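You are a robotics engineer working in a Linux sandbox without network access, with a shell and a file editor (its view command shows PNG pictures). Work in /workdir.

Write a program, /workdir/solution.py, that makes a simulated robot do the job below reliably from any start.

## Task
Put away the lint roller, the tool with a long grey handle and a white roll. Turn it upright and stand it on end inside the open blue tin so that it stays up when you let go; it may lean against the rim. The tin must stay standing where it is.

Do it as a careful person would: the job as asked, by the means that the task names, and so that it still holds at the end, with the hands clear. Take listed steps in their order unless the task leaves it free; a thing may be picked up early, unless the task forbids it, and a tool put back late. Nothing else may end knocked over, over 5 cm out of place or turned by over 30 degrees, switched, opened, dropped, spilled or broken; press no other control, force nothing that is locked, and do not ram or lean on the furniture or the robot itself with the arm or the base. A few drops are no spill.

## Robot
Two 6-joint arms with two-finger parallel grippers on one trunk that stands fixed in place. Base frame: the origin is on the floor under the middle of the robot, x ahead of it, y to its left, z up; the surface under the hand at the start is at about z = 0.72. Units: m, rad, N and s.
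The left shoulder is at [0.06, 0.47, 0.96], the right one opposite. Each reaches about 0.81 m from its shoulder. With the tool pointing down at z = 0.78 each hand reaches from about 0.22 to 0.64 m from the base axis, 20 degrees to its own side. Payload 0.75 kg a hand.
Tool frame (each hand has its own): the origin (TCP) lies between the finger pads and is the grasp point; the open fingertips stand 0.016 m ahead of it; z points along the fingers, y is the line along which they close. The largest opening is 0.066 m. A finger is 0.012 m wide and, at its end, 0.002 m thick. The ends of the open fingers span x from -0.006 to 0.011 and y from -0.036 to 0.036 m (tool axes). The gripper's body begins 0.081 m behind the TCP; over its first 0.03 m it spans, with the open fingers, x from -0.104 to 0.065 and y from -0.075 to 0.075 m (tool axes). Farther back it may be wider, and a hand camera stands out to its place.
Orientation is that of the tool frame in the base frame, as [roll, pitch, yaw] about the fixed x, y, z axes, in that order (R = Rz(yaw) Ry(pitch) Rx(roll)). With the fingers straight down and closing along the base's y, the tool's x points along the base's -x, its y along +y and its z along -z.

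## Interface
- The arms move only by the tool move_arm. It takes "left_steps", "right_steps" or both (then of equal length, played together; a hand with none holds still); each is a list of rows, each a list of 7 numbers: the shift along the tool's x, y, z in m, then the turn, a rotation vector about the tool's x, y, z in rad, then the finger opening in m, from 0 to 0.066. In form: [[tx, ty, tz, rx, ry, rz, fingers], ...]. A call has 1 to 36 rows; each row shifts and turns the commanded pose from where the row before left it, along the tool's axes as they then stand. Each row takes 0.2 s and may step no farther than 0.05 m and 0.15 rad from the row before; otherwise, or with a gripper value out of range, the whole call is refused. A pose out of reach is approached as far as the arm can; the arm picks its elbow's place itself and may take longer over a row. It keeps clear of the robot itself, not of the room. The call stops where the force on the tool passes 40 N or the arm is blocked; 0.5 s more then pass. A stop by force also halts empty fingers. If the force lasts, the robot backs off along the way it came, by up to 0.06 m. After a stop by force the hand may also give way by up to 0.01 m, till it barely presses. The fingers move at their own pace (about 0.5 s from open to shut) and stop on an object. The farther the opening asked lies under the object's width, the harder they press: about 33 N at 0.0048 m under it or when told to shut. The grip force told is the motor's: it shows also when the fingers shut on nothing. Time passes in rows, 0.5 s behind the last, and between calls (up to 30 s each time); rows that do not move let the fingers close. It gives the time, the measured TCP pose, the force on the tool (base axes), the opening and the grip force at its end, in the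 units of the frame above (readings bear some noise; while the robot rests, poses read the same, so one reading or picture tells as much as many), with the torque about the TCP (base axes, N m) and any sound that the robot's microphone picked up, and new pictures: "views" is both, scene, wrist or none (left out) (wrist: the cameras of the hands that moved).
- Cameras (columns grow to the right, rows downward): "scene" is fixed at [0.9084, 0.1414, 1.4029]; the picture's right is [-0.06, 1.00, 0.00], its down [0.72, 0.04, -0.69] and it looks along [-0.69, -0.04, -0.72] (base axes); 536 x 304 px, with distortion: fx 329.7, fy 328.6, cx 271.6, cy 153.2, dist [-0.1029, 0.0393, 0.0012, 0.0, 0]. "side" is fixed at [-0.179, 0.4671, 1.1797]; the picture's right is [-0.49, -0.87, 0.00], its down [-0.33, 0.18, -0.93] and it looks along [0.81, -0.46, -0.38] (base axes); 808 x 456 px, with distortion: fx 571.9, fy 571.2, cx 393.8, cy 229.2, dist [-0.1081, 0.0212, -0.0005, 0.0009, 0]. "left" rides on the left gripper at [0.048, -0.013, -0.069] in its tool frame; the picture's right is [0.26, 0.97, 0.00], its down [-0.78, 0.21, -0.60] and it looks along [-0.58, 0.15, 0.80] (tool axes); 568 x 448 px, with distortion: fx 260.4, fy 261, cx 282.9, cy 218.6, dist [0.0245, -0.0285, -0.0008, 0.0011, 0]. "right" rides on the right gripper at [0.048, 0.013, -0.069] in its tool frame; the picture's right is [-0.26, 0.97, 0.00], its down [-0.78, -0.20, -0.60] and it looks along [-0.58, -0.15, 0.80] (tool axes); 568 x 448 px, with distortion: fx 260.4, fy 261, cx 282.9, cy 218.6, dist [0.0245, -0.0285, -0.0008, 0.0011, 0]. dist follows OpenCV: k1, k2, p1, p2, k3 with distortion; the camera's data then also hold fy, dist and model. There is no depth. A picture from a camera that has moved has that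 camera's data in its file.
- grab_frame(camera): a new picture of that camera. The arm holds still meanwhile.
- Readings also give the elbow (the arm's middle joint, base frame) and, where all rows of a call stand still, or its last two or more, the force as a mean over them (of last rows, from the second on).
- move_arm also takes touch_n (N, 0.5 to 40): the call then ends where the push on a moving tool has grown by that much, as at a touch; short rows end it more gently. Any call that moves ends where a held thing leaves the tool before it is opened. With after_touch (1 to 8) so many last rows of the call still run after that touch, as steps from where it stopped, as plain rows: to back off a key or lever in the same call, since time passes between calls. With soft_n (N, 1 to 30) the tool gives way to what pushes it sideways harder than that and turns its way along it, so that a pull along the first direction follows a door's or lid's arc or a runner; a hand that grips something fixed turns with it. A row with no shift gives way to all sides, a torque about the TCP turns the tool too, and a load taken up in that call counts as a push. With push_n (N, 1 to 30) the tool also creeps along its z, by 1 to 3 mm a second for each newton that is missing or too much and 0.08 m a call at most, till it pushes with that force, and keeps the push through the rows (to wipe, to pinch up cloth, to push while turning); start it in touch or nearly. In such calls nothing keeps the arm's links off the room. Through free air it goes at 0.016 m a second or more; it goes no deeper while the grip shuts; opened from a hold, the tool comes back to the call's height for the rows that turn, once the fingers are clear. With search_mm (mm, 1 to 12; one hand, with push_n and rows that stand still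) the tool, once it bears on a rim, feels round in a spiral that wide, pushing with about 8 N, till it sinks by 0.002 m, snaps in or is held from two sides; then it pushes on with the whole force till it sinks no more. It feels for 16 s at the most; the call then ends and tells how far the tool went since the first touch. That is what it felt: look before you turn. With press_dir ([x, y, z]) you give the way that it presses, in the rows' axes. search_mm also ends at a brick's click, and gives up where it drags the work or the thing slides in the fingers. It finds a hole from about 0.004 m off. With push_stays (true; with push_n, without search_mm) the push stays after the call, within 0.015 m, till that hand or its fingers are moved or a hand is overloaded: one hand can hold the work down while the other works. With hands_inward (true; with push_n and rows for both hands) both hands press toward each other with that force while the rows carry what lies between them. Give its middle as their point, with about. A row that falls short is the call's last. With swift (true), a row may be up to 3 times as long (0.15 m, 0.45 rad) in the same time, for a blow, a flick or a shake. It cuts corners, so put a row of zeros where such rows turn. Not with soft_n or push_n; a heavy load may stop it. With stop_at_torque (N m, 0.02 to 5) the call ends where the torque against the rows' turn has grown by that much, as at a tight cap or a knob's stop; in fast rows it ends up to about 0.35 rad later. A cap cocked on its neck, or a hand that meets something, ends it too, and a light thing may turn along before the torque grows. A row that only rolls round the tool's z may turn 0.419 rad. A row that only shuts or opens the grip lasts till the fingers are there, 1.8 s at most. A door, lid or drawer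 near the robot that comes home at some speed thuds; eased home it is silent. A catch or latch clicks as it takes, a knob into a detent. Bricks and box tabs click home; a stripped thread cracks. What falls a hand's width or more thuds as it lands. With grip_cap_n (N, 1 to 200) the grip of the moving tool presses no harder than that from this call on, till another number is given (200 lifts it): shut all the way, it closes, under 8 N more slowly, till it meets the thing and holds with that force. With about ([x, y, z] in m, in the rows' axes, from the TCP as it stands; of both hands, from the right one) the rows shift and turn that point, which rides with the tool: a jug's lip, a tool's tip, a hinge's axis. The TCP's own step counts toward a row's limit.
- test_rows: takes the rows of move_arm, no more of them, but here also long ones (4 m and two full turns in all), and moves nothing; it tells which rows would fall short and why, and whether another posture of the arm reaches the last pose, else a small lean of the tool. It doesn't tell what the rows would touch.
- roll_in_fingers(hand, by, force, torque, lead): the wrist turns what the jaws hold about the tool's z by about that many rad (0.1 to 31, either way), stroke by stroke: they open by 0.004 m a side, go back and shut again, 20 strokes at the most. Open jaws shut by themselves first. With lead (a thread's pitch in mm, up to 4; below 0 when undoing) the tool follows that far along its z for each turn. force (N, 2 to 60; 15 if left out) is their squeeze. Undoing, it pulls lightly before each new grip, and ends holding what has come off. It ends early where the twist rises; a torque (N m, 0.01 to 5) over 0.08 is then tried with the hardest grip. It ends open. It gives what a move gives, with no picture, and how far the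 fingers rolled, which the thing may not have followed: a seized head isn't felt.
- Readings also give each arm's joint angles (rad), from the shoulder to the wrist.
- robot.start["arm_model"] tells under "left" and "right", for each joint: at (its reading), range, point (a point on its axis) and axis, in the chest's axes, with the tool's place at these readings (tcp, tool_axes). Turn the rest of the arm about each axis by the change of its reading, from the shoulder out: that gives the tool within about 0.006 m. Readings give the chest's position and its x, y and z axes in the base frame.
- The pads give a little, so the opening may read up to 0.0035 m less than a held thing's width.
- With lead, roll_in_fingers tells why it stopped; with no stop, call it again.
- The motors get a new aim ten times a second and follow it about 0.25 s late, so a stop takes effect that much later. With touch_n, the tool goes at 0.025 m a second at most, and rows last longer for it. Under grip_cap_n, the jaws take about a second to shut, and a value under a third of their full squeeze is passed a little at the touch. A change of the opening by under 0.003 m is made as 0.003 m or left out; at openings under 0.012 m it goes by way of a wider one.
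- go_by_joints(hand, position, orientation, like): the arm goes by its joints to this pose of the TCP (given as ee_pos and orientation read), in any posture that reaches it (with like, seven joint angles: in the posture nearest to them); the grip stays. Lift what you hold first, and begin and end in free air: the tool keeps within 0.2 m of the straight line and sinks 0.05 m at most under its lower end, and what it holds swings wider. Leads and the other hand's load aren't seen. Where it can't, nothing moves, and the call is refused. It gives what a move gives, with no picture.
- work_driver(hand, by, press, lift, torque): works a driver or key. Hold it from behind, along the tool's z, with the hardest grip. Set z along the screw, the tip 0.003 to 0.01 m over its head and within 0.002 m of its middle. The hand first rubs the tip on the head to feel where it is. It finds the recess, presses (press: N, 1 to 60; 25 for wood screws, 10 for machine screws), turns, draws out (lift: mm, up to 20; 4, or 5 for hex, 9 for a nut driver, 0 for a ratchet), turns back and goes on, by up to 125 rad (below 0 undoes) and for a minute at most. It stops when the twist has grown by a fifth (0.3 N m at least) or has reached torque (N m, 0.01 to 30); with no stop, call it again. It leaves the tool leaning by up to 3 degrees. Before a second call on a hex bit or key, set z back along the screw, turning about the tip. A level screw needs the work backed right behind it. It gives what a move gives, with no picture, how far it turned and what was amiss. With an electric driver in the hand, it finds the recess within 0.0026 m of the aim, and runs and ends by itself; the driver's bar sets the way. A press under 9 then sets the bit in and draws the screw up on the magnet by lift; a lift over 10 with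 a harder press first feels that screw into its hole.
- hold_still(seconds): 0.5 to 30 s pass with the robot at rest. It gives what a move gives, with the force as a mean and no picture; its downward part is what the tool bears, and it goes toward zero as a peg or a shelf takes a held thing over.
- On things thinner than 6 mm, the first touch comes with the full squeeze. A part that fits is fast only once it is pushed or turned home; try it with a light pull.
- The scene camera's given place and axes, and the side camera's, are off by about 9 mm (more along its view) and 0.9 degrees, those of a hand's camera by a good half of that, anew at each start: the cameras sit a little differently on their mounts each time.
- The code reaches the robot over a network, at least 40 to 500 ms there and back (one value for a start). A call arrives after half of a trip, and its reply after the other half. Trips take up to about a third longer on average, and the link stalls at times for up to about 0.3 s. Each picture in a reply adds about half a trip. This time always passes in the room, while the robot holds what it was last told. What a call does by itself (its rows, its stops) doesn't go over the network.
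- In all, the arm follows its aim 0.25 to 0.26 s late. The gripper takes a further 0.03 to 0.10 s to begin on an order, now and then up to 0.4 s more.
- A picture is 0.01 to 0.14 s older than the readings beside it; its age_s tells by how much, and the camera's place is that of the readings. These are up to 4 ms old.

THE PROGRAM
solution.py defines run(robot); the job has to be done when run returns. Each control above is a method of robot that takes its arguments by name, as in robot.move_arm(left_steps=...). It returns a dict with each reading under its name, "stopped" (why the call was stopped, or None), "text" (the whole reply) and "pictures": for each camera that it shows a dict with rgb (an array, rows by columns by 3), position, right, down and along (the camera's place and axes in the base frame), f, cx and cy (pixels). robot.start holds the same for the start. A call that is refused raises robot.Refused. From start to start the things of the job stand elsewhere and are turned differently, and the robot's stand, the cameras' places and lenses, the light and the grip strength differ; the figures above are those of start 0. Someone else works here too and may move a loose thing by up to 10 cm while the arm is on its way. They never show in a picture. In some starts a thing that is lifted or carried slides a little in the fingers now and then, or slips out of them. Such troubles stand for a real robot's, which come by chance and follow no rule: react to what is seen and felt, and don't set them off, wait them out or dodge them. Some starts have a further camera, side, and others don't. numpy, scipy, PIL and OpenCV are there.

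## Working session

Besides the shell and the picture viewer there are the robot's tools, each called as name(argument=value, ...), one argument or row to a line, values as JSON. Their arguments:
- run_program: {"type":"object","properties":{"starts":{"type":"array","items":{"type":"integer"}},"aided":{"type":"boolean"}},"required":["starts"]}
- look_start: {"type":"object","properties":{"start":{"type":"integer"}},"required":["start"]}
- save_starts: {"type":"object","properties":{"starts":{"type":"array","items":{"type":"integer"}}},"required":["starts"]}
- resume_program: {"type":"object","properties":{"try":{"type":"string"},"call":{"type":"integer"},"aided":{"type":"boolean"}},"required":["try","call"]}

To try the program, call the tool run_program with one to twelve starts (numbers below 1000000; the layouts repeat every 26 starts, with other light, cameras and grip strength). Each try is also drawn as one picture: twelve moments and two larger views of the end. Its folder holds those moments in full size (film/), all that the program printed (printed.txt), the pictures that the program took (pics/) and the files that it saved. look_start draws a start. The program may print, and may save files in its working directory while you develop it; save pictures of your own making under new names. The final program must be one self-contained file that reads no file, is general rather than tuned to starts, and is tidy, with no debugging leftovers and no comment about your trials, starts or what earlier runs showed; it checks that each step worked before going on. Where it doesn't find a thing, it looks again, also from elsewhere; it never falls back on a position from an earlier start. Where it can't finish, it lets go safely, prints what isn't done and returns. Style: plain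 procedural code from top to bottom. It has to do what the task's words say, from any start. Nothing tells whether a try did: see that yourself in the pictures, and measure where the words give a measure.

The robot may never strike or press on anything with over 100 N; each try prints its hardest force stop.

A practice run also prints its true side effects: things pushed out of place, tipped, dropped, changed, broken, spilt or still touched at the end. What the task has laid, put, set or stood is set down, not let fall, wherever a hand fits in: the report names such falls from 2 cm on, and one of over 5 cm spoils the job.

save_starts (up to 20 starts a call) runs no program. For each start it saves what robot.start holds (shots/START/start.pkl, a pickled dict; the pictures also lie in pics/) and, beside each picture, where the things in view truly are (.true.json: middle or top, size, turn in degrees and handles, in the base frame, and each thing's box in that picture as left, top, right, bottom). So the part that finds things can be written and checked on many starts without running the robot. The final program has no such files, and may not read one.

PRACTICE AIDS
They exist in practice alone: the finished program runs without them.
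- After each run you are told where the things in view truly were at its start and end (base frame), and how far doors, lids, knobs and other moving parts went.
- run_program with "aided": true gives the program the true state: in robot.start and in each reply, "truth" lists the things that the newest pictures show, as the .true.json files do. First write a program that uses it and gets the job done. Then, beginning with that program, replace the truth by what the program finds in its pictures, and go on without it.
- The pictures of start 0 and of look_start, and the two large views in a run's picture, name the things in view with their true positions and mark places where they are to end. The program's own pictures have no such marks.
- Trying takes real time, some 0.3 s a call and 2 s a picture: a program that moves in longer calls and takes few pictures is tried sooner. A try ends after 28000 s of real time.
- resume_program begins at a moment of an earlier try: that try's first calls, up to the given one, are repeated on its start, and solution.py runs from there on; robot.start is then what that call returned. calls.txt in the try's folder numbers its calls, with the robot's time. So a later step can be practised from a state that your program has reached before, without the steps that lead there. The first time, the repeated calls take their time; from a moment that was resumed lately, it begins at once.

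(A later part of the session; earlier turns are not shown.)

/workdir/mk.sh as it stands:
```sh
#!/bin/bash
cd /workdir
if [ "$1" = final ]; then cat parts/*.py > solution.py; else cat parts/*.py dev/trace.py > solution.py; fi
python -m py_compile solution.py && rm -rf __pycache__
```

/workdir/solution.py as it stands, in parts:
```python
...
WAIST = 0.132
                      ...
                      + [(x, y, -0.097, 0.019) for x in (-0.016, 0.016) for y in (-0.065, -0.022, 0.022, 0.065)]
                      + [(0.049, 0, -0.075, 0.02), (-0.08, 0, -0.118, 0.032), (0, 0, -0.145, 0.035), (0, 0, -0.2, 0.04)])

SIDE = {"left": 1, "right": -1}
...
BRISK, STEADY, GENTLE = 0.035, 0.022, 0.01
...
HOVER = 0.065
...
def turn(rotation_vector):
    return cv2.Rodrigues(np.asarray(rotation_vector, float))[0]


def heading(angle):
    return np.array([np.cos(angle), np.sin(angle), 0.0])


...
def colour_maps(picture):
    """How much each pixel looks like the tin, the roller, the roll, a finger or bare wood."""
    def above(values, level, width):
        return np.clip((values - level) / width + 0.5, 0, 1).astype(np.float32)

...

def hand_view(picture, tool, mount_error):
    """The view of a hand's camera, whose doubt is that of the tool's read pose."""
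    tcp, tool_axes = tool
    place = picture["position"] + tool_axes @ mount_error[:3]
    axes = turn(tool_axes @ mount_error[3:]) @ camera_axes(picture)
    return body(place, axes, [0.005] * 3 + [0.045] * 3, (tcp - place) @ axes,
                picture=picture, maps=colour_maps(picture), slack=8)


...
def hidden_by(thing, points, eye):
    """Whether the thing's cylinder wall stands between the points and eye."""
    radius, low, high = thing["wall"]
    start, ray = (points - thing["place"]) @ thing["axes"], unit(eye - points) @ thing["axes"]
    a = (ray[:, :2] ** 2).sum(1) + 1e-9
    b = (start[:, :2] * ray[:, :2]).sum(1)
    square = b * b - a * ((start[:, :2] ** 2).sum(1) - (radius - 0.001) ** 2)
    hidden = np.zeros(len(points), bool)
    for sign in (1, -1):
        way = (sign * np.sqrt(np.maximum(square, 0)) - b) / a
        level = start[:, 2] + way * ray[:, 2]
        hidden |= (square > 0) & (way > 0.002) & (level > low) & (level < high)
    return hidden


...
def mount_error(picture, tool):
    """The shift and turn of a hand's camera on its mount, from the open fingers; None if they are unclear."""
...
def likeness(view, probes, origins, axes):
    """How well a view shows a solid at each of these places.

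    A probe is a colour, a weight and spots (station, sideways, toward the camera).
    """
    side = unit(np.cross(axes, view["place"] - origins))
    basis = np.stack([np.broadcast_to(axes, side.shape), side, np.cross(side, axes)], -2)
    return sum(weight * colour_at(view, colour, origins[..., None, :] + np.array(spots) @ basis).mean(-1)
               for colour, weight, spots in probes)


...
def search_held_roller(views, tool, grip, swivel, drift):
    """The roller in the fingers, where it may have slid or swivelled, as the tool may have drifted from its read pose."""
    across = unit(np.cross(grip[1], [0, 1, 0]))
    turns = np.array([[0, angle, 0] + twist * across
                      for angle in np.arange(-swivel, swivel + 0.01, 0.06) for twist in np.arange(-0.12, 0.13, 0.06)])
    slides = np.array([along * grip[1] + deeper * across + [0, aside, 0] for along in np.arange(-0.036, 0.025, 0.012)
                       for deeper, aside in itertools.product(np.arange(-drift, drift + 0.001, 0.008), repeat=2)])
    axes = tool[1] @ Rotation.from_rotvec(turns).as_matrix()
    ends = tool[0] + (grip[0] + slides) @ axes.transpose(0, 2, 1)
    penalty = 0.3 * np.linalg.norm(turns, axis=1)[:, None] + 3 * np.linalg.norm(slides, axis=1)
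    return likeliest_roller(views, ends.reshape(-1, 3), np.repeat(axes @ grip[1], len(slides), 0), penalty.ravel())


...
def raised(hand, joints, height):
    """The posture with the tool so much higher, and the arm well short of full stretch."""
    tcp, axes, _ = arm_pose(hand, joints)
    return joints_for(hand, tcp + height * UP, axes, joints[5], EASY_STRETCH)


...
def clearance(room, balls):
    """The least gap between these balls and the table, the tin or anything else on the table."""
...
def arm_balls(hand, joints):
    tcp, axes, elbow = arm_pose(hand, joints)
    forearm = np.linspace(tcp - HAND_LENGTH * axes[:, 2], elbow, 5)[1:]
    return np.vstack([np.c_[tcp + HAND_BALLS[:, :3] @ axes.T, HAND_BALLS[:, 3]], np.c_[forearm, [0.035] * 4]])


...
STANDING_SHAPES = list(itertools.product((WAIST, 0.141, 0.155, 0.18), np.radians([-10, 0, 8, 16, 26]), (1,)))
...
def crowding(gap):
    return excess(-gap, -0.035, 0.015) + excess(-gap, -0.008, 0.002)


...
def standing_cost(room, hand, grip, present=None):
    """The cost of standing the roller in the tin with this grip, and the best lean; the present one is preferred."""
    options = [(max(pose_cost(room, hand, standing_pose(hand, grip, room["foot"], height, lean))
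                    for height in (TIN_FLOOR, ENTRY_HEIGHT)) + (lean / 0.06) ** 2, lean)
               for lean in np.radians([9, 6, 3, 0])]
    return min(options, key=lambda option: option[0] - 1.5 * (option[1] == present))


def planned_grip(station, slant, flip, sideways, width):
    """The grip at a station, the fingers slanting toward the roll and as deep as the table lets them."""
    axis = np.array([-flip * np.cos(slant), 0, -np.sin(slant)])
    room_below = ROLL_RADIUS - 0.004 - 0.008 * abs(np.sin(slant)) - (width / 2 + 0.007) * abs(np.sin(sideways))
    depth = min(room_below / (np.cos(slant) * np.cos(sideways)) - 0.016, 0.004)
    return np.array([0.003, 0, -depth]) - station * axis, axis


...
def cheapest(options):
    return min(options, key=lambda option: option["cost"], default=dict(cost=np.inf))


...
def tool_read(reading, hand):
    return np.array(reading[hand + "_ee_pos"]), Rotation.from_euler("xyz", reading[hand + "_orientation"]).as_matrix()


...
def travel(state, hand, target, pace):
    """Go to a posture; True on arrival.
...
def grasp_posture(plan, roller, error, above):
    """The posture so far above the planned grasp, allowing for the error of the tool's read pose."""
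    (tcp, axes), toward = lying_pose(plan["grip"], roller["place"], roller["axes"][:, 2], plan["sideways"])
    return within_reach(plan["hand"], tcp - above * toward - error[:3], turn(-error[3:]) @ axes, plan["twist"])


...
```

```bash
cd /workdir && sed -n 420,780p solution.py
```

```text
                      for angle in np.arange(-swivel, swivel + 0.01, 0.06) for twist in np.arange(-0.12, 0.13, 0.06)])
    slides = np.array([along * grip[1] + deeper * across + [0, aside, 0] for along in np.arange(-0.036, 0.025, 0.012)
                       for deeper, aside in itertools.product(np.arange(-drift, drift + 0.001, 0.008), repeat=2)])
    axes = tool[1] @ Rotation.from_rotvec(turns).as_matrix()
    ends = tool[0] + (grip[0] + slides) @ axes.transpose(0, 2, 1)
    penalty = 0.3 * np.linalg.norm(turns, axis=1)[:, None] + 3 * np.linalg.norm(slides, axis=1)
    return likeliest_roller(views, ends.reshape(-1, 3), np.repeat(axes @ grip[1], len(slides), 0), penalty.ravel())


def search_standing_roller(views, tin):
    """The roller on the tin's floor, upright or leaning."""
    slopes = np.array(list(itertools.product(np.arange(-0.4, 0.41, 0.04), repeat=2)))
    offsets = np.array(list(itertools.product((-0.01, 0, 0.01), repeat=2)))
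    slopes, offsets = np.repeat(slopes, len(offsets), 0), np.tile(offsets, (len(slopes), 1))
    ends = tin["place"] + np.c_[offsets - 0.04 * slopes, TIN_FLOOR + 0.015 * np.linalg.norm(slopes, axis=1)]
    return likeliest_roller(views, ends, unit(np.c_[slopes, np.ones(len(slopes))]), np.linalg.norm(slopes, axis=1))


def fit_found(views, found):
    """Fit what the searches found, on copies; gives the views, and each thing or None."""
    views, things = [dict(view) for view in views], [entry and dict(entry[0]) for entry in found]
    hints = {(v, t): shift for t, entry in enumerate(filter(None, found)) for v, shift in entry[1].items()}
    if hints:
        fit(views, list(filter(None, things)), hints)
    return [views] + [thing if thing and thing["seen"].max() >= 25 else None for thing in things]


def as_placed(thing, views):
    """A search's result for a thing that the views need no shift to show."""
    return thing, {v: np.zeros(3) for v in range(len(views))}


def best_roller(fits):
    """Of these fits of views, tin and roller, the one with most of the roller's outline borne out."""
    return max(fits, key=lambda result: result[2]["seen"].sum() if result[2] else 0)


# ---------------------------------------------------------------- kinematics

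def arm_pose(hand, joints):
    """The TCP, the tool's axes and the elbow at these six joint angles."""
    upper = turn([0, 0, joints[0]]) @ turn([0, joints[1], 0])
    lower = upper @ turn([0, joints[2], 0])
    axes = lower @ turn([0, 0, joints[3]]) @ turn([0, joints[4], 0]) @ turn([0, 0, joints[5]])
    elbow = SHOULDER[hand] + upper @ UPPER_ARM
    return elbow + FOREARM * lower[:, 2] + HAND_LENGTH * axes[:, 2], axes, elbow


def wrist_from_shoulder(hand, tcp, axes):
    return tcp - HAND_LENGTH * axes[:, 2] - SHOULDER[hand]


def joints_for(hand, tcp, axes, twist=0.0, stretch=LONGEST_STRETCH + 0.008):
    """Joint angles for a pose, the last one near twist. A pose beyond stretch is drawn in toward the shoulder."""
    x, y, z = wrist_from_shoulder(hand, tcp, axes)
    out = min(np.hypot(x, y), np.sqrt(max(stretch ** 2 - z * z, 0)))
    upper, crook = np.linalg.norm(UPPER_ARM), np.arctan2(UPPER_ARM[0], UPPER_ARM[2])
    bend = np.arccos(np.clip((out * out + z * z - upper ** 2 - FOREARM ** 2) / (2 * upper * FOREARM), -1, 1))
    swing = np.arctan2(y, x)
    lift = np.arctan2(out, z) - np.arctan2(FOREARM * np.sin(bend), upper + FOREARM * np.cos(bend)) - crook
    rest = (turn([0, 0, swing]) @ turn([0, lift + bend + crook, 0])).T @ axes
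    # Rolling the forearm is of no use while the wrist is nearly straight.
    roll = np.arctan(rest[1, 2] / (rest[0, 2] or 1e-9)) * np.clip(np.hypot(*rest[:2, 2]) / 0.1 - 0.5, 0, 1)
    rest = turn([0, 0, -roll]) @ rest
    twist += (np.arctan2(rest[1, 0], rest[1, 1]) - twist + np.pi) % (2 * np.pi) - np.pi
    return np.array([swing, lift, bend + crook, roll, np.arctan2(rest[0, 2], rest[2, 2]), twist])


def within_reach(hand, tcp, axes, twist):
    """Joint angles for the pose, with the hand tilted a little where that spares the arm's stretch."""
    wrist = wrist_from_shoulder(hand, tcp, axes)
    hinge = np.cross(axes[:, 2], unit(wrist))
    tilt = (np.linalg.norm(wrist) - LONGEST_STRETCH) / (HAND_LENGTH * np.linalg.norm(hinge) + 1e-6)
    return joints_for(hand, tcp, turn(np.clip(tilt, 0, 0.15) * unit(hinge)) @ axes, twist)


def raised(hand, joints, height):
    """The posture with the tool so much higher, and the arm well short of full stretch."""
    tcp, axes, _ = arm_pose(hand, joints)
    return joints_for(hand, tcp + height * UP, axes, joints[5], EASY_STRETCH)


def resting_posture(hand, swing):
    """The hand drawn back and high, its camera looking down over the table."""
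    outward = heading(-SIDE[hand] * swing)
    return joints_for(hand, SHOULDER[hand] + 0.22 * outward + 0.2 * UP, frame(0.53 * outward - UP, -UP))


def watching_posture(hand, foot, distance):
    """The hand so far short of the tin, its camera looking at the rim and the space above it."""
    outward = level(foot - SHOULDER[hand])
    return joints_for(hand, foot - distance * outward + 0.28 * UP, frame(outward - UP, -UP))


def held_pose(tool, grip):
    """The held roller's end and axis. A grip is that end and axis in the tool's frame."""
    return tool[0] + tool[1] @ grip[0], tool[1] @ grip[1]


def tool_for(grip, end, axis, toward):
    """The tool's pose that puts a held roller at end and axis, with the fingers pointing toward."""
    axes = frame(axis, toward) @ frame(grip[1], UP).T
    return end - axes @ grip[0], axes


def standing_pose(hand, grip, foot, height, lean):
    """The tool's pose with the roll's end so high over the tin's foot, the handle leaning to the shoulder."""
    outward = level(foot - SHOULDER[hand])
    axis = UP * np.cos(lean) - outward * np.sin(lean)
    offset = np.tan(lean) * np.clip(TIN_HEIGHT - height, 0, 0.09) - min(0.1 * lean, 0.005)
    end = foot + height * UP + offset * outward
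    for _ in range(3):
        tcp, axes = tool_for(grip, end, axis, outward)
        outward = level(tcp - SHOULDER[hand])
    return tcp, axes


def lying_pose(grip, end, axis, sideways):
    """The tool's pose on a lying roller, and the way in which it comes down to it."""
    toward = turn(axis * sideways) @ -UP
    return tool_for(grip, end, axis, toward), toward


# ---------------------------------------------------------------- obstacles

LEVELS = TABLE_Z + np.arange(0.01, 0.4, 0.01)
TALLEST_THING = 0.2


def room_map(views, roller, tin, stops):
    """Distances to whatever stands on the table: columns through which no camera sees bare wood."""
    cells = GRID[:, :, None] + LEVELS[LEVELS < TABLE_Z + TALLEST_THING, None] * UP
    through = np.any([colour_at(view, "wood", cells) for view in views], 0)
    solid = np.zeros(GRID.shape[:2] + LEVELS.shape, bool)
    solid[..., :cells.shape[2]] = ~np.logical_or.accumulate(through, 2)
    solid[GRID[..., 0] < TABLE_NEAR_EDGE] = False
    solid = ndimage.binary_opening(solid, np.ones((2, 2, 1), bool))
    solid[~solid[..., 4]] = False
    end, axis = roller["place"], roller["axes"][:, 2]
    along = np.clip((GRID - end) @ axis, 0, ROLLER_LENGTH)
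    solid[np.linalg.norm((GRID - end - along[..., None] * axis)[..., :2], axis=-1) < 0.035] = False
    solid[np.linalg.norm((GRID - tin["place"])[..., :2], axis=-1) < 0.075] = False
    solid[0, 0, 0] = True
    return dict(distance=ndimage.distance_transform_edt(~solid) * 0.01 - 0.005, foot=tin["place"], top=TIN_HEIGHT,
                near_side=min(tin["place"][0], end[0] + 0.08 * axis[0]), stops=stops)


def clearance(room, balls):
    """The least gap between these balls and the table, the tin or anything else on the table."""
    cells = (balls[:, :3] - GRID[0, 0] - LEVELS[0] * UP) / 0.01
    x, y, z = (balls[:, :3] - room["foot"]).T
    to_tin = np.hypot(np.maximum(np.hypot(x, y) - TIN_RADIUS, 0), np.maximum(z - room["top"], 0))
    to_others = ndimage.map_coordinates(room["distance"], cells.T, order=1, cval=1.0)
    return (np.min([z + 0.015, to_tin, to_others], 0) - balls[:, 3]).min()


def arm_balls(hand, joints):
    tcp, axes, elbow = arm_pose(hand, joints)
    forearm = np.linspace(tcp - HAND_LENGTH * axes[:, 2], elbow, 5)[1:]
    return np.vstack([np.c_[tcp + HAND_BALLS[:, :3] @ axes.T, HAND_BALLS[:, 3]], np.c_[forearm, [0.035] * 4]])


def fingertip_balls(tcp, axes, opening):
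    return np.c_[tcp + np.outer([1, -1], axes[:, 1]) * (opening / 2 + 0.003) + 0.006 * axes[:, 2], [0.009] * 2]


def roller_balls(end, axis):
    stations = np.array([0.015, 0.05, 0.09, 0.14, 0.18, 0.21])
    return np.c_[end + stations[:, None] * axis, np.where(stations < ROLL_SPAN[1], ROLL_RADIUS + 0.003, 0.014)]


# ---------------------------------------------------------------- planning

# Shapes of a grasp: the station, the fingers' slant toward the roll, and on which side of the hand the roll is.
STANDING_SHAPES = list(itertools.product((WAIST, 0.141, 0.155, 0.18), np.radians([-10, 0, 8, 16, 26]), (1,)))
SHIFTING_SHAPES = list(itertools.product((WAIST, 0.16, 0.195, 0.07), np.radians([-20, 0, 20, 38]), (1, -1)))
DETOUR_COST, HOPELESS = 8, 100


def excess(value, limit, scale):
    return (max(value - limit, 0) / scale) ** 2


def crowding(gap):
    return excess(-gap, -0.035, 0.015) + excess(-gap, -0.008, 0.002)


def path_cost(room, hand, start, stop, grip):
    """How near the arm and its load come to things between two postures, and how badly the load could fall."""
    cost = 0
    for joints in np.linspace(start, stop, 14):
        tcp, axes, _ = arm_pose(hand, joints)
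        cost += crowding(clearance(room, np.vstack([arm_balls(hand, joints), fingertip_balls(tcp, axes, OPEN)])) - 0.01)
        if grip is not None:
            balls = roller_balls(*held_pose((tcp, axes), grip))
            cost += crowding(clearance(room, balls) - 0.01)
            cost += excess(balls[:, 2].min(), TABLE_Z + 0.1, 0.25) + excess(room["near_side"], balls[2, 0], 0.08)
    return cost


def waypoint(room, hand, low, far, grip=None):
    """A posture above the low one, or part way to the far one, that gives a clear way between the two."""
    postures = [raised(hand, low + share * (far - low), height)
                for height in np.arange(0, 0.25, 0.04) for share in (0, 0.2, 0.4)]
    return min(postures, key=lambda joints: path_cost(room, hand, low, joints, grip)
               + path_cost(room, hand, joints, far, grip))


def pose_cost(room, hand, pose):
    """How awkward a pose is: out of reach, close to things, or stretched, which counts more after force stops."""
    stretch = np.linalg.norm(wrist_from_shoulder(hand, *pose))
    if stretch > LONGEST_STRETCH:
        return np.inf
    joints = joints_for(hand, *pose)
    if (joints < JOINTS_LOW)[:5].any() or (joints > JOINTS_HIGH)[:5].any():
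        return np.inf
    return (1 + 2 * room["stops"]) * excess(stretch, 0.52, 0.04) + crowding(clearance(room, arm_balls(hand, joints)))


def reaching_down_cost(room, hand, pose):
    """The same for a pose on the table, where the wrist has to stay bent so that it can steer."""
    cost = pose_cost(room, hand, pose)
    if cost == np.inf:
        return cost
    roll, pitch = joints_for(hand, *pose)[3:5]
    return cost + excess(-pitch, -0.6, 0.15) if pitch > 0.3 and abs(roll) < 1.0 else np.inf


def standing_cost(room, hand, grip, present=None):
    """The cost of standing the roller in the tin with this grip, and the best lean; the present one is preferred."""
    options = [(max(pose_cost(room, hand, standing_pose(hand, grip, room["foot"], height, lean))
                    for height in (TIN_FLOOR, ENTRY_HEIGHT)) + (lean / 0.06) ** 2, lean)
               for lean in np.radians([9, 6, 3, 0])]
    return min(options, key=lambda option: option[0] - 1.5 * (option[1] == present))


def planned_grip(station, slant, flip, sideways, width):
    """The grip at a station, the fingers slanting toward the roll and as deep as the table lets them."""
    axis = np.array([-flip * np.cos(slant), 0, -np.sin(slant)])
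    room_below = ROLL_RADIUS - 0.004 - 0.008 * abs(np.sin(slant)) - (width / 2 + 0.007) * abs(np.sin(sideways))
    depth = min(room_below / (np.cos(slant) * np.cos(sideways)) - 0.016, 0.004)
    return np.array([0.003, 0, -depth]) - station * axis, axis


def standing_costs(room):
    """The cost at the tin for each hand and shape of grasp. Far up the handle, the roller sags in the fingers."""
    return {(hand, (station, slant, flip)): max(standing_cost(room, hand, planned_grip(station, slant + sag, flip, 0, 0))[0]
                                                for sag in {0, 10 * (station - WAIST)})
            for hand, (station, slant, flip) in itertools.product(SIDE, STANDING_SHAPES)}


def grasp_options(room, hand, end, axis, shapes, failed):
    """The reachable grasps of these shapes on a lying roller; those like one that has failed cost more."""
    options = []
    for (station, slant, flip), sideways in itertools.product(shapes, np.radians([0, -10, 10, -20, 20, -30, 30])):
        on_roll = station < ROLL_SPAN[1]
        width = 2 * ROLL_RADIUS if on_roll else 0.025
        opening = min(width + 0.027, OPEN)
        grip = planned_grip(station, slant, flip, sideways, width)
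        (tcp, axes), toward = lying_pose(grip, end, axis, sideways)
        cost = reaching_down_cost(room, hand, (tcp, axes))
        if cost == np.inf or on_roll and abs(sideways) > 0.2:
            continue
        joints = joints_for(hand, tcp - HOVER * toward, axes)
        cost += sum(0.5 * crowding(clearance(room, arm_balls(hand, over))) for over in (joints, raised(hand, joints, 0.06)))
        cost += crowding(clearance(room, fingertip_balls(tcp + 0.025 * UP, axes, opening)))
        cost += (sideways / 0.25) ** 2 + excess(abs(slant), 0.3, 0.3) + (2 if on_roll else (station - WAIST) / 0.008)
        cost += sum(3 * np.exp(-np.sum((axes - earlier["axes"]) ** 2) / 0.1) for earlier in failed)
        options.append(dict(cost=cost, hand=hand, axes=axes, shape=(station, slant, flip), grip=grip, sideways=sideways,
                            twist=joints[5], width=width, opening=opening, direct=True))
    return options


def cheapest(options):
    return min(options, key=lambda option: option["cost"], default=dict(cost=np.inf))


def direct_plan(room, end, axis, standing, failed=()):
    """The best grasp after which the same hand can stand the roller in the tin."""
    return cheapest(dict(option, cost=option["cost"] + cost) for (hand, shape), cost in standing.items() if cost < np.inf
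                    for option in grasp_options(room, hand, end, axis, [shape], failed))


def laying_places(room):
    """Free places (cost, end, axis) for the roller: cheap where it is easily taken and well back from the table's edge."""
    standing = {key: cost for key, cost in standing_costs(room).items() if key[1][0] < 0.15}
    places = []
    for further, y, yaw in itertools.product((0.02, 0.06, 0.1), np.arange(-0.2, 0.31, 0.05), np.radians([130, 180, 230])):
        axis = heading(yaw)
        end = np.array([min(room["near_side"], 0.52) + further, y, TABLE_Z + ROLL_RADIUS]) - 0.06 * axis
        if clearance(room, roller_balls(end + 0.03 * UP, axis)) > 0.035:
            overhang = excess(room["near_side"], end[0] + ROLLER_LENGTH * axis[0], 0.05)
            places.append((direct_plan(room, end, axis, standing)["cost"] + overhang, end, axis))
    return [place for place in places if place[0] < np.inf]


def best_laying(room, hand, grip, places):
    """Where, and with which pose of the tool, the roller is best laid with this grip."""
    options = []
    for (onward, end, axis), sideways in itertools.product(places, np.radians([0, -12, 12])):
        pose, _ = lying_pose(grip, end, axis, sideways)
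        cost = onward + reaching_down_cost(room, hand, pose) + (sideways / 0.25) ** 2
        options.append(dict(cost=cost, end=end, pose=pose))
    return cheapest(options)


def make_plan(room, roller, failed):
    """A grasp for the lying roller: a direct one, or one for first laying it somewhere better."""
    end, axis = roller["place"], roller["axes"][:, 2]
    options = [direct_plan(room, end, axis, standing_costs(room), failed)]
    if options[0]["cost"] > DETOUR_COST + 2:
        places = laying_places(room)
        grasps = [option for hand in SIDE for option in grasp_options(room, hand, end, axis, SHIFTING_SHAPES, failed)]
        for grasp in sorted(grasps, key=lambda option: option["cost"])[:20]:
            onward = best_laying(room, grasp["hand"], grasp["grip"], places)["cost"]
            options.append(dict(grasp, cost=DETOUR_COST + 0.7 * grasp["cost"] + 0.5 * onward, direct=False))
    return dict(cheapest(options), roller=roller)


# ---------------------------------------------------------------- moving

def tool_read(reading, hand):
    return np.array(reading[hand + "_ee_pos"]), Rotation.from_euler("xyz", reading[hand + "_orientation"]).as_matrix()


def joints_read(reading, hand):
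    side = -SIDE[hand]
    return np.delete(reading[hand + "_joint angles"], 2) * [side, 1, 1, side, 1, side]


def eased(hand, start, stop, pace):
    """Postures from start to stop, one for each row, that speed up and slow down softly."""
    poses = [arm_pose(hand, joints) for joints in np.linspace(start, stop, 9)]
    step = max(max(np.linalg.norm(b[0] - a[0]), np.linalg.norm(b[1] - a[1]) / 5.6) for a, b in zip(poses, poses[1:]))
    shares = np.linspace(0, 1, int(4 * np.pi * step / pace) + 2)[1:]
    return [start + (stop - start) * np.sin(share * np.pi / 2) ** 2 for share in shares]


def play(state, hand, postures, lead=0.0):
    """Command these postures as rows; False if the arm was stopped or fell short."""
    poses = [arm_pose(hand, joints) for joints in [state["aim"][hand], *postures]]
    rows = [np.r_[(b[0] - a[0]) @ a[1], Rotation.from_matrix(a[1].T @ b[1]).as_rotvec(), state["opening"][hand]].tolist()
            for a, b in zip(poses, poses[1:])]
    for first in range(0, len(rows), 36):
        reading = state["reading"] = state["robot"].move_arm(**{hand + "_steps": rows[first:first + 36]})
        if reading["stopped"] or "out of reach" in reading["text"]:
            state["stops"] += "force" in str(reading["stopped"])
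            state["aim"][hand] = joints_read(reading, hand) + (0 if reading["stopped"] else lead)
            return False
    state["aim"][hand] = postures[-1]
    return True


def turn_joints(state, hand, target, pace):
    """Turn the joints to target, each command leading its joint by what holds it back; True on arrival."""
    for _ in range(3):
        now = joints_read(state["reading"], hand)
        lead = np.clip(state["aim"][hand] - now, LEAD_LOW, LEAD_HIGH)
        # A joint that bears no weight rests close to its command, which keeps the reckoned command from drifting.
        aim = state["aim"][hand] = np.where(BEARS_WEIGHT, state["aim"][hand], now + lead)
        lead = np.where(target > now + 0.002, np.maximum(lead, LEAD_UP), lead)
```

```bash
cd /workdir && sed -n 780,1100p solution.py
```

```text
        lead = np.where(target > now + 0.002, np.maximum(lead, LEAD_UP), lead)
        lead = np.where(target < now - 0.002, np.minimum(lead, LEAD_DOWN), lead)
        postures = eased(hand, aim, now + lead, BRISK) + eased(hand, now + lead, target + lead, pace)
        if play(state, hand, postures, lead) or state["reading"]["stopped"]:
            break
    miss = np.linalg.norm(tool_read(state["reading"], hand)[0] - arm_pose(hand, target)[0])
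    return miss < 0.04 and not state["reading"]["stopped"]


def travel(state, hand, target, pace):
    """Go to a posture; True on arrival.

    A stretched arm is drawn in by the shoulder first and then by the elbow: pulling against each
    other, their friction would read as a force that stops the arm.
    """
    now, postures = joints_read(state["reading"], hand), [target]
    if now[2] < min(STRAIGHT_ELBOW, target[2]) and target[1] < now[1] + 0.002:
        if target[2] > SLACK_ELBOW:
            postures.insert(0, now + (target - now) * (SLACK_ELBOW - now[2]) / (target[2] - now[2]))
        bend = postures[0][2] - now[2] + 0.003
        postures.insert(0, postures[0] + [0, -0.01, -bend, 0, bend + 0.01, 0])
    return all(turn_joints(state, hand, np.clip(posture, JOINTS_LOW, JOINTS_HIGH), pace) for posture in postures)


def shift(state, hand, offset):
    """Move the tool gently by offset."""
    tcp, axes = tool_read(state["reading"], hand)
    twist = joints_read(state["reading"], hand)[5]
    return travel(state, hand, within_reach(hand, tcp + offset, axes, twist), GENTLE)


def rest(state, hand, swing):
    """Bring the hand to its resting place; True once it is there."""
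    posture = resting_posture(hand, swing)
    return (np.abs(posture - joints_read(state["reading"], hand)).max() < 0.1
            or any(travel(state, hand, posture, BRISK) for _ in range(4)))


def set_fingers(state, hand, opening):
    if opening != state["opening"][hand]:
        state["opening"][hand] = opening
        play(state, hand, [state["aim"][hand]] * 4)


def holding(state, hand):
    return state["opening"][hand] == 0 and state["reading"][hand + "_finger_gap"] > 0.012


# ---------------------------------------------------------------- looking

def calibrate(state, hand, picture):
    """Find how the hand's camera sits on its mount, once a picture shows the open fingers clearly."""
    if hand not in state["mount"] and state["reading"][hand + "_finger_gap"] > OPEN - 0.001:
        error = mount_error(picture, tool_read(state["reading"], hand))
        if error is not None:
            state["mount"][hand] = error


def take_views(state, hands):
    """New views from these hands' cameras, followed by those of the fixed cameras."""
    state["reading"] = state["robot"].hold_still(seconds=0.5)
    views = []
    for camera in [*hands, *state["fixed"]]:
        picture = state["robot"].grab_frame(camera=camera)["pictures"][camera]
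        if camera in SIDE:
            calibrate(state, camera, picture)
            views.append(hand_view(picture, tool_read(state["reading"], camera), state["mount"].get(camera, np.zeros(6))))
        else:
            views.append(fixed_view(picture))
    return views


def stands_in(roller, tin):
    """Whether the roller is upright, with the top of its roll down inside the tin's mouth."""
    axis = roller["axes"][:, 2]
    x, y, z = roller["place"] + ROLL_SPAN[1] * axis - tin["place"]
    return np.hypot(x, y) < TIN_RADIUS - 0.015 and z < ROLL_SPAN[1] + 0.02 and axis[2] > 0.85


def survey(state):
    """The views, the tin and the roller, lying or standing in the tin; looks from further places for what is missing."""
    for swing in (REST_SWING, REST_SWING + 0.35, REST_SWING - 0.35, REST_SWING):
        for hand in SIDE:
            rest(state, hand, swing)
        views = take_views(state, SIDE)
        views, tin, roller = fit_found(views, [search_tin(views), search_lying_roller(views)])
        if not tin:
            continue
        if roller and roller["seen"].sum() >= 130:
            return views, tin, roller
        standing = [as_placed(tin, views), as_placed(search_standing_roller(views, tin), views)]
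        views, tin, roller = fit_found(views, standing)
        if tin and roller and roller["seen"].max() >= 42 and stands_in(roller, tin):
            return views, tin, roller
    return views, tin, None


def see_lying(state, hand, roller):
    """The roller under the hand, and the error of the tool's read pose; None if that camera does not show it."""
    views = take_views(state, [hand])
    tin = search_tin(views)
    views, _, roller = best_roller([fit_found(views, [tin, found])
                                    for found in (search_roller_near(views, roller), search_lying_roller(views))])
    return (roller, views[0]["moved"]) if roller and roller["seen"][0] >= 25 else (None, None)


def see_held(state, hand, grip, enough=30):
    """The tin, and the grip on the roller as it is now, errors of the read pose included.

    Both are None unless two views show the roller, with enough points of its outline between them.
    """
    views = take_views(state, [OTHER[hand]])
    views, tin = fit_found(views, [search_tin(views)])
    if not tin:
        return None, None
    tcp, axes = tool = tool_read(state["reading"], hand)
    rollers = [roller_model(*held_pose(tool, grip), FREE_DOUBT),
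               search_held_roller(views, tool, grip, swivel=1.5, drift=0.008),
               search_held_roller(views, tool, grip, swivel=0.3, drift=0.04)]
    views, tin, roller = best_roller([fit_found(views, [as_placed(tin, views), as_placed(roller, views)])
                                      for roller in rollers])
    second, best = np.sort(roller["seen"])[-2:] if tin and roller else (0, 0)
    if second < 15 or second + best < enough:
        return None, None
    return tin, ((roller["place"] - tcp) @ axes, roller["axes"][:, 2] @ axes)


# ---------------------------------------------------------------- the job

def grasp_posture(plan, roller, error, above):
    """The posture so far above the planned grasp, allowing for the error of the tool's read pose."""
    (tcp, axes), toward = lying_pose(plan["grip"], roller["place"], roller["axes"][:, 2], plan["sideways"])
    return within_reach(plan["hand"], tcp - above * toward - error[:3], turn(-error[3:]) @ axes, plan["twist"])


def displacement(roller, earlier):
    return np.linalg.norm(roller_balls(roller["place"], roller["axes"][:, 2])
                          - roller_balls(earlier["place"], earlier["axes"][:, 2]), axis=1).max()


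def take_roller(state, room, plan):
    """Come down on the roller step by step, looking each time, and shut the fingers; True if they hold it."""
    hand, roller, error, height_errors = plan["hand"], plan["roller"], np.zeros(6), []
    over = waypoint(room, hand, grasp_posture(plan, roller, error, HOVER), joints_read(state["reading"], hand))
    if not travel(state, hand, over, BRISK):
        return False
    # A tilted hand can go the last bit only once its lower finger has come in.
    steps = [HOVER, 0.028, 0.002 + 0.01 * abs(np.tan(plan["sideways"]))]
    for _ in range(9):
        if not travel(state, hand, grasp_posture(plan, roller, error, steps[0]), STEADY if steps[0] == HOVER else GENTLE):
            return False
        roller, error = see_lying(state, hand, roller)
        if not roller or displacement(roller, plan["roller"]) > 0.025:
            print("The roller is not where it was; looking for it again.")
            return False
        height_errors.append(error[2])
        error[2] = np.mean(height_errors)
        tcp, axes, _ = arm_pose(hand, grasp_posture(plan, roller, error, steps[0]))
        along, aside, deeper = np.abs((tcp - tool_read(state["reading"], hand)[0]) @ axes)
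        if max(0.6 * along, aside, deeper) < 0.004 + 0.15 * steps[0]:
            steps.pop(0)
            set_fingers(state, hand, plan["opening"] if steps else plan["width"] + 0.008)
        if not steps:
            travel(state, hand, grasp_posture(plan, roller, error, 0), GENTLE)
            set_fingers(state, hand, 0)
            return holding(state, hand) and state["reading"][hand + "_finger_gap"] < plan["width"] + 0.009
    return False


def lift_roller(state, hand, grip):
    """Raise the hand till the roller is seen to hang free; gives the grip as it is then."""
    for _ in range(3):
        if not shift(state, hand, 0.06 * UP):
            break
        grip = see_held(state, hand, grip)[1] or grip
        if held_pose(tool_read(state["reading"], hand), grip)[0][2] > TABLE_Z + ROLL_RADIUS + 0.015:
            break
    return grip


def carry(state, room, hand, grip, posture):
    """Bring the held roller to a posture by a clear way; True if it arrives in the fingers."""
    over = waypoint(room, hand, joints_read(state["reading"], hand), posture, grip)
    return travel(state, hand, over, STEADY) and travel(state, hand, posture, STEADY) and holding(state, hand)


def lay_down(state, room, plan, grip):
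    """Lay the held roller where it can be taken well, else where it lay: the roll first, then the handle."""
    hand, end, axis = plan["hand"], plan["roller"]["place"], plan["roller"]["axes"][:, 2]
    back = dict(cost=1000, end=end, pose=lying_pose(plan["grip"], end, axis, plan["sideways"])[0])
    laying = cheapest([best_laying(room, hand, plan["grip"], laying_places(room)), back])
    end, (lowest, axes) = laying["end"], laying["pose"]
    along, twist = axes @ plan["grip"][1], joints_for(hand, lowest, axes)[5]
    if not carry(state, room, hand, grip, within_reach(hand, end + HOVER * UP - axes @ grip[0], axes, twist)):
        return
    for above, share in ((0.025, 1), (0, 0.95), (0, 0.65), (0, 0.35), (-0.002, 0)):
        if share > 0.9:
            grip = see_held(state, hand, grip)[1] or grip
        axis, hinge = axes @ grip[1], np.cross(along, UP)
        pitch = np.arctan2(axis[2], axis @ along)
        lever = ROLL_RADIUS * UP - turn(-pitch * hinge) @ axes @ grip[0]
        tcp = end + (above - ROLL_RADIUS) * UP + turn(share * max(pitch, 0) * hinge) @ lever
        tcp[2] = max(tcp[2], lowest[2])
        if not holding(state, hand) or not travel(state, hand, within_reach(hand, tcp, axes, twist), GENTLE):
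            break
    if above <= 0:
        set_fingers(state, hand, plan["opening"])


def let_go_safely(state, room, plan, grip):
    """Lay the roller down if it is still held; failing that, lower it on to the table where it is."""
    hand = plan["hand"]
    for _ in range(3):
        if holding(state, hand):
            rest(state, OTHER[hand], REST_SWING)
            lay_down(state, room, plan, grip)
    if holding(state, hand):
        balls = roller_balls(*held_pose(tool_read(state["reading"], hand), grip))
        shift(state, hand, (TABLE_Z - (balls[:, 2] - balls[:, 3]).min()) * UP)


def standing_posture(room, hand, grip, height, lean):
    return joints_for(hand, *standing_pose(hand, grip, room["foot"], height, lean))


def stand_in_tin(state, room, hand, grip):
    """Turn the held roller upright over the tin, lower it by what the cameras show, and let it go on the floor."""
    cost, lean = standing_cost(room, hand, grip)
    over = raised(hand, standing_posture(room, hand, grip, CARRY_HEIGHT, lean), 0)
    if cost > HOPELESS or not carry(state, room, hand, grip, over):
        return grip
    distances, height, landings = itertools.cycle((0.25, 0.2, 0.3)), CARRY_HEIGHT, 0
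    travel(state, OTHER[hand], watching_posture(OTHER[hand], room["foot"], next(distances)), BRISK)
    for _ in range(16):
        tin, seen = see_held(state, hand, grip, 100 if height > TIN_HEIGHT else 30)
        if not holding(state, hand):
            return grip
        if tin:
            room["foot"], grip = tin["place"], seen
        elif height > TIN_HEIGHT:
            travel(state, OTHER[hand], watching_posture(OTHER[hand], room["foot"], next(distances)), BRISK)
            continue
        end, axis = held_pose(tool_read(state["reading"], hand), grip)
        height = end[2] - room["foot"][2]
        if height > TIN_HEIGHT:
            cost, lean = standing_cost(room, hand, grip, lean)
            if cost > HOPELESS:
                return grip
        wanted = held_pose(standing_pose(hand, grip, room["foot"], height, lean), grip)
        miss = np.abs(roller_balls(end, axis) - roller_balls(*wanted))[:3, :2].max()
        if miss < 0.025 and height < TIN_FLOOR + 0.007 * (1 + min(landings, 2)) and landings:
            set_fingers(state, hand, OPEN)
            room["top"] = ROLLER_LENGTH
            return grip
        if height > TIN_HEIGHT + 0.01:
            height = ENTRY_HEIGHT if miss > 0.006 or height > ENTRY_HEIGHT + 0.015 else height - 0.05
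        elif miss < 0.025 and landings < 4:
            height = max(height - 0.05 * (miss < 0.01), TIN_FLOOR - 0.001)
            landings += height < TIN_FLOOR
        else:
            shift(state, hand, (CARRY_HEIGHT - height) * UP)
            height, landings = CARRY_HEIGHT, 0
            continue
        travel(state, hand, standing_posture(room, hand, grip, height, lean), GENTLE)
    shift(state, hand, (CARRY_HEIGHT - height) * UP)
    return grip


def withdraw(state, room, hand):
    """Draw the open hand back along its fingers, then up and away to its resting place."""
    for _ in range(2):
        if shift(state, hand, -0.09 * tool_read(state["reading"], hand)[1][:, 2]):
            break
    state["opening"][hand] = OPEN
    over = waypoint(room, hand, joints_read(state["reading"], hand), resting_posture(hand, REST_SWING))
    travel(state, hand, over, STEADY)
    rest(state, hand, REST_SWING)


def run(robot):
    start = robot.start
    state = dict(robot=robot, reading=start, mount={}, stops=0, opening={hand: OPEN for hand in SIDE},
                 aim={hand: joints_read(start, hand) for hand in SIDE},
                 fixed=[camera for camera in start["pictures"] if camera not in SIDE])
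    for hand in SIDE:
        calibrate(state, hand, start["pictures"][hand])
    plans = []
    while True:
        if not all([rest(state, hand, REST_SWING) for hand in SIDE]):
            print("Not done: an arm cannot be drawn back.")
            return
        views, tin, roller = survey(state)
        if not tin or not roller:
            print("Not done: I cannot find the", "lint roller." if tin else "blue tin.")
            return
        if stands_in(roller, tin):
            print("The lint roller stands in the tin.")
            return
        if len(plans) == MOST_ATTEMPTS:
            print("Not done: the lint roller is still not in the tin.")
            return
        room = room_map(views, roller, tin, min(state["stops"], 3))
        plan = make_plan(room, roller, [plan for plan in plans if displacement(roller, plan["roller"]) < 0.025])
        if plan["cost"] == np.inf:
            print("Not done: the lint roller or the tin is out of reach.")
            return
        plans.append(plan)
        hand, grip = plan["hand"], plan["grip"]
        if take_roller(state, room, plan):
            grip = lift_roller(state, hand, grip)
            if holding(state, hand) and plan["direct"]:
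                grip = stand_in_tin(state, room, hand, grip)
            let_go_safely(state, room, plan, grip)
        set_fingers(state, hand, state["opening"][hand] or plan["opening"])
        withdraw(state, room, hand)
```

```bash
cd /workdir && cp -r parts dev/parts_v4 && cat dev/sub.py && cat > /tmp/tidy.py <<'EOF'
import sys, glob
edits = [
("""                      + [(0.049, 0, -0.075, 0.02), (-0.08, 0, -0.118, 0.032), (0, 0, -0.145, 0.035), (0, 0, -0.2, 0.04)])""",
 """                      + [(0.049, 0, -0.075, 0.02), (-0.08, 0, -0.118, 0.032)]
                      + [(0, 0, -0.145, 0.035), (0, 0, -0.2, 0.04)])"""),
("""    def above(values, level, width):
        return np.clip((values - level) / width""", """    def above(values, threshold, width):
        return np.clip((values - threshold) / width"""),
("def hand_view(picture, tool, mount_error):", "def hand_view(picture, tool, mount):"),
("tool_axes @ mount_error[:3]", "tool_axes @ mount[:3]"),
("tool_axes @ mount_error[3:]", "tool_axes @ mount[3:]"),
("""        level = start[:, 2] + way * ray[:, 2]
        hidden |= (square > 0) & (way > 0.002) & (level > low) & (level < high)""",
 """        station = start[:, 2] + way * ray[:, 2]
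        hidden |= (square > 0) & (way > 0.002) & (station > low) & (station < high)"""),
("np.array(spots) @ basis).mean(-1)\n               for colour, weight, spots in probes)", "np.array(points) @ basis).mean(-1)\n               for colour, weight, points in probes)"),
("hints = {(v, t): shift for t, entry in enumerate(filter(None, found)) for v, shift in entry[1].items()}",
 "hints = {(v, t): hint for t, entry in enumerate(filter(None, found)) for v, hint in entry[1].items()}"),
("""    rest = (turn([0, 0, swing]) @ turn([0, lift + bend + crook, 0])).T @ axes
    # Rolling the forearm is of no use while the wrist is nearly straight.
    roll = np.arctan(rest[1, 2] / (rest[0, 2] or 1e-9)) * np.clip(np.hypot(*rest[:2, 2]) / 0.1 - 0.5, 0, 1)
    rest = turn([0, 0, -roll]) @ rest
    twist += (np.arctan2(rest[1, 0], rest[1, 1]) - twist + np.pi) % (2 * np.pi) - np.pi
    return np.array([swing, lift, bend + crook, roll, np.arctan2(rest[0, 2], rest[2, 2]), twist])""",
"""    wrist = (turn([0, 0, swing]) @ turn([0, lift + bend + crook, 0])).T @ axes
    # Rolling the forearm is of no use while the wrist is nearly straight.
    roll = np.arctan(wrist[1, 2] / (wrist[0, 2] or 1e-9)) * np.clip(np.hypot(*wrist[:2, 2]) / 0.1 - 0.5, 0, 1)
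    wrist = turn([0, 0, -roll]) @ wrist
    twist += (np.arctan2(wrist[1, 0], wrist[1, 1]) - twist + np.pi) % (2 * np.pi) - np.pi
    return np.array([swing, lift, bend + crook, roll, np.arctan2(wrist[0, 2], wrist[2, 2]), twist])"""),
('"""The roller in the fingers, where it may have slid or swivelled, as the tool may have drifted from its read pose."""',
 '"""The roller in the fingers. It may have slid or swivelled, and the tool drifted from its read pose."""'),
("""    return {(hand, (station, slant, flip)): max(standing_cost(room, hand, planned_grip(station, slant + sag, flip, 0, 0))[0]
                                                for sag in {0, 10 * (station - WAIST)})
            for hand, (station, slant, flip) in itertools.product(SIDE, STANDING_SHAPES)}""",
"""    costs = {}
    for hand, (station, slant, flip) in itertools.product(SIDE, STANDING_SHAPES):
        grips = [planned_grip(station, slant + sag, flip, 0, 0) for sag in {0, 10 * (station - WAIST)}]
        costs[hand, (station, slant, flip)] = max(standing_cost(room, hand, grip)[0] for grip in grips)
    return costs"""),
("""        cost += sum(0.5 * crowding(clearance(room, arm_balls(hand, over))) for over in (joints, raised(hand, joints, 0.06)))
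""", """        for over in (joints, raised(hand, joints, 0.06)):
            cost += 0.5 * crowding(clearance(room, arm_balls(hand, over)))
"""),
("""    return cheapest(dict(option, cost=option["cost"] + cost) for (hand, shape), cost in standing.items() if cost < np.inf
                    for option in""", """    return cheapest(dict(option, cost=option["cost"] + cost)
                    for (hand, shape), cost in standing.items() if cost < np.inf
                    for option in"""),
('"""Free places (cost, end, axis) for the roller: cheap where it is easily taken and well back from the table\'s edge."""',
 '"""Free places (cost, end, axis) for the roller: cheap where it is easily taken and far from the table\'s edge."""'),
("""    places = []
    for further, y, yaw in itertools.product((0.02, 0.06, 0.1), np.arange(-0.2, 0.31, 0.05), np.radians([130, 180, 230])):
        axis = heading(yaw)""", """    places = []
    for further, y, yaw in itertools.product((0.02, 0.06, 0.1), np.arange(-0.2, 0.31, 0.05), (130, 180, 230)):
        axis = heading(np.radians(yaw))"""),
("""    rows = [np.r_[(b[0] - a[0]) @ a[1], Rotation.from_matrix(a[1].T @ b[1]).as_rotvec(), state["opening"][hand]].tolist()
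""", """    opening = state["opening"][hand]
    rows = [np.r_[(b[0] - a[0]) @ a[1], Rotation.from_matrix(a[1].T @ b[1]).as_rotvec(), opening].tolist()
"""),
("""            views.append(hand_view(picture, tool_read(state["reading"], camera), state["mount"].get(camera, np.zeros(6))))
""", """            mount = state["mount"].get(camera, np.zeros(6))
            views.append(hand_view(picture, tool_read(state["reading"], camera), mount))
"""),
('"""The views, the tin and the roller, lying or standing in the tin; looks from further places for what is missing."""',
 '"""The views, the tin and the roller, lying or standing in the tin; looks from elsewhere for what is missing."""'),
("""        if not travel(state, hand, grasp_posture(plan, roller, error, steps[0]), STEADY if steps[0] == HOVER else GENTLE):
""", """        pace = STEADY if steps[0] == HOVER else GENTLE
        if not travel(state, hand, grasp_posture(plan, roller, error, steps[0]), pace):
"""),
]
files = {f: open(f).read() for f in glob.glob('parts/*.py')}
for old, new in edits:
    hits = [f for f, s in files.items() if old in s]
    assert len(hits) == 1 and files[hits[0]].count(old) == 1, old
    files[hits[0]] = files[hits[0]].replace(old, new)
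for f, s in files.items():
    open(f, 'w').write(s)
EOF
python /tmp/tidy.py && ./mk.sh final && awk 'length>120{print FILENAME": "FNR": "length}' solution.py; wc -l solution.py; grep -n "truth\|open(\|pickle\|trace" solution.py; md5sum solution.py; python -m pyflakes solution.py 2>&1 | head
```

```text
def sub(p,pairs):
    s=open(p).read()
    for a,b in pairs:
        if isinstance(a,tuple): a=s[s.index(a[0]):s.index(a[1]) if a[1] else None]
        assert s.count(a)==1,(p,a)
        s=s.replace(a,b)
    open(p,'w').write(s)
1102 solution.py
e4fe03eb3b46d03d783add37c4169519  solution.py
python3.13: No module named pyflakes
```

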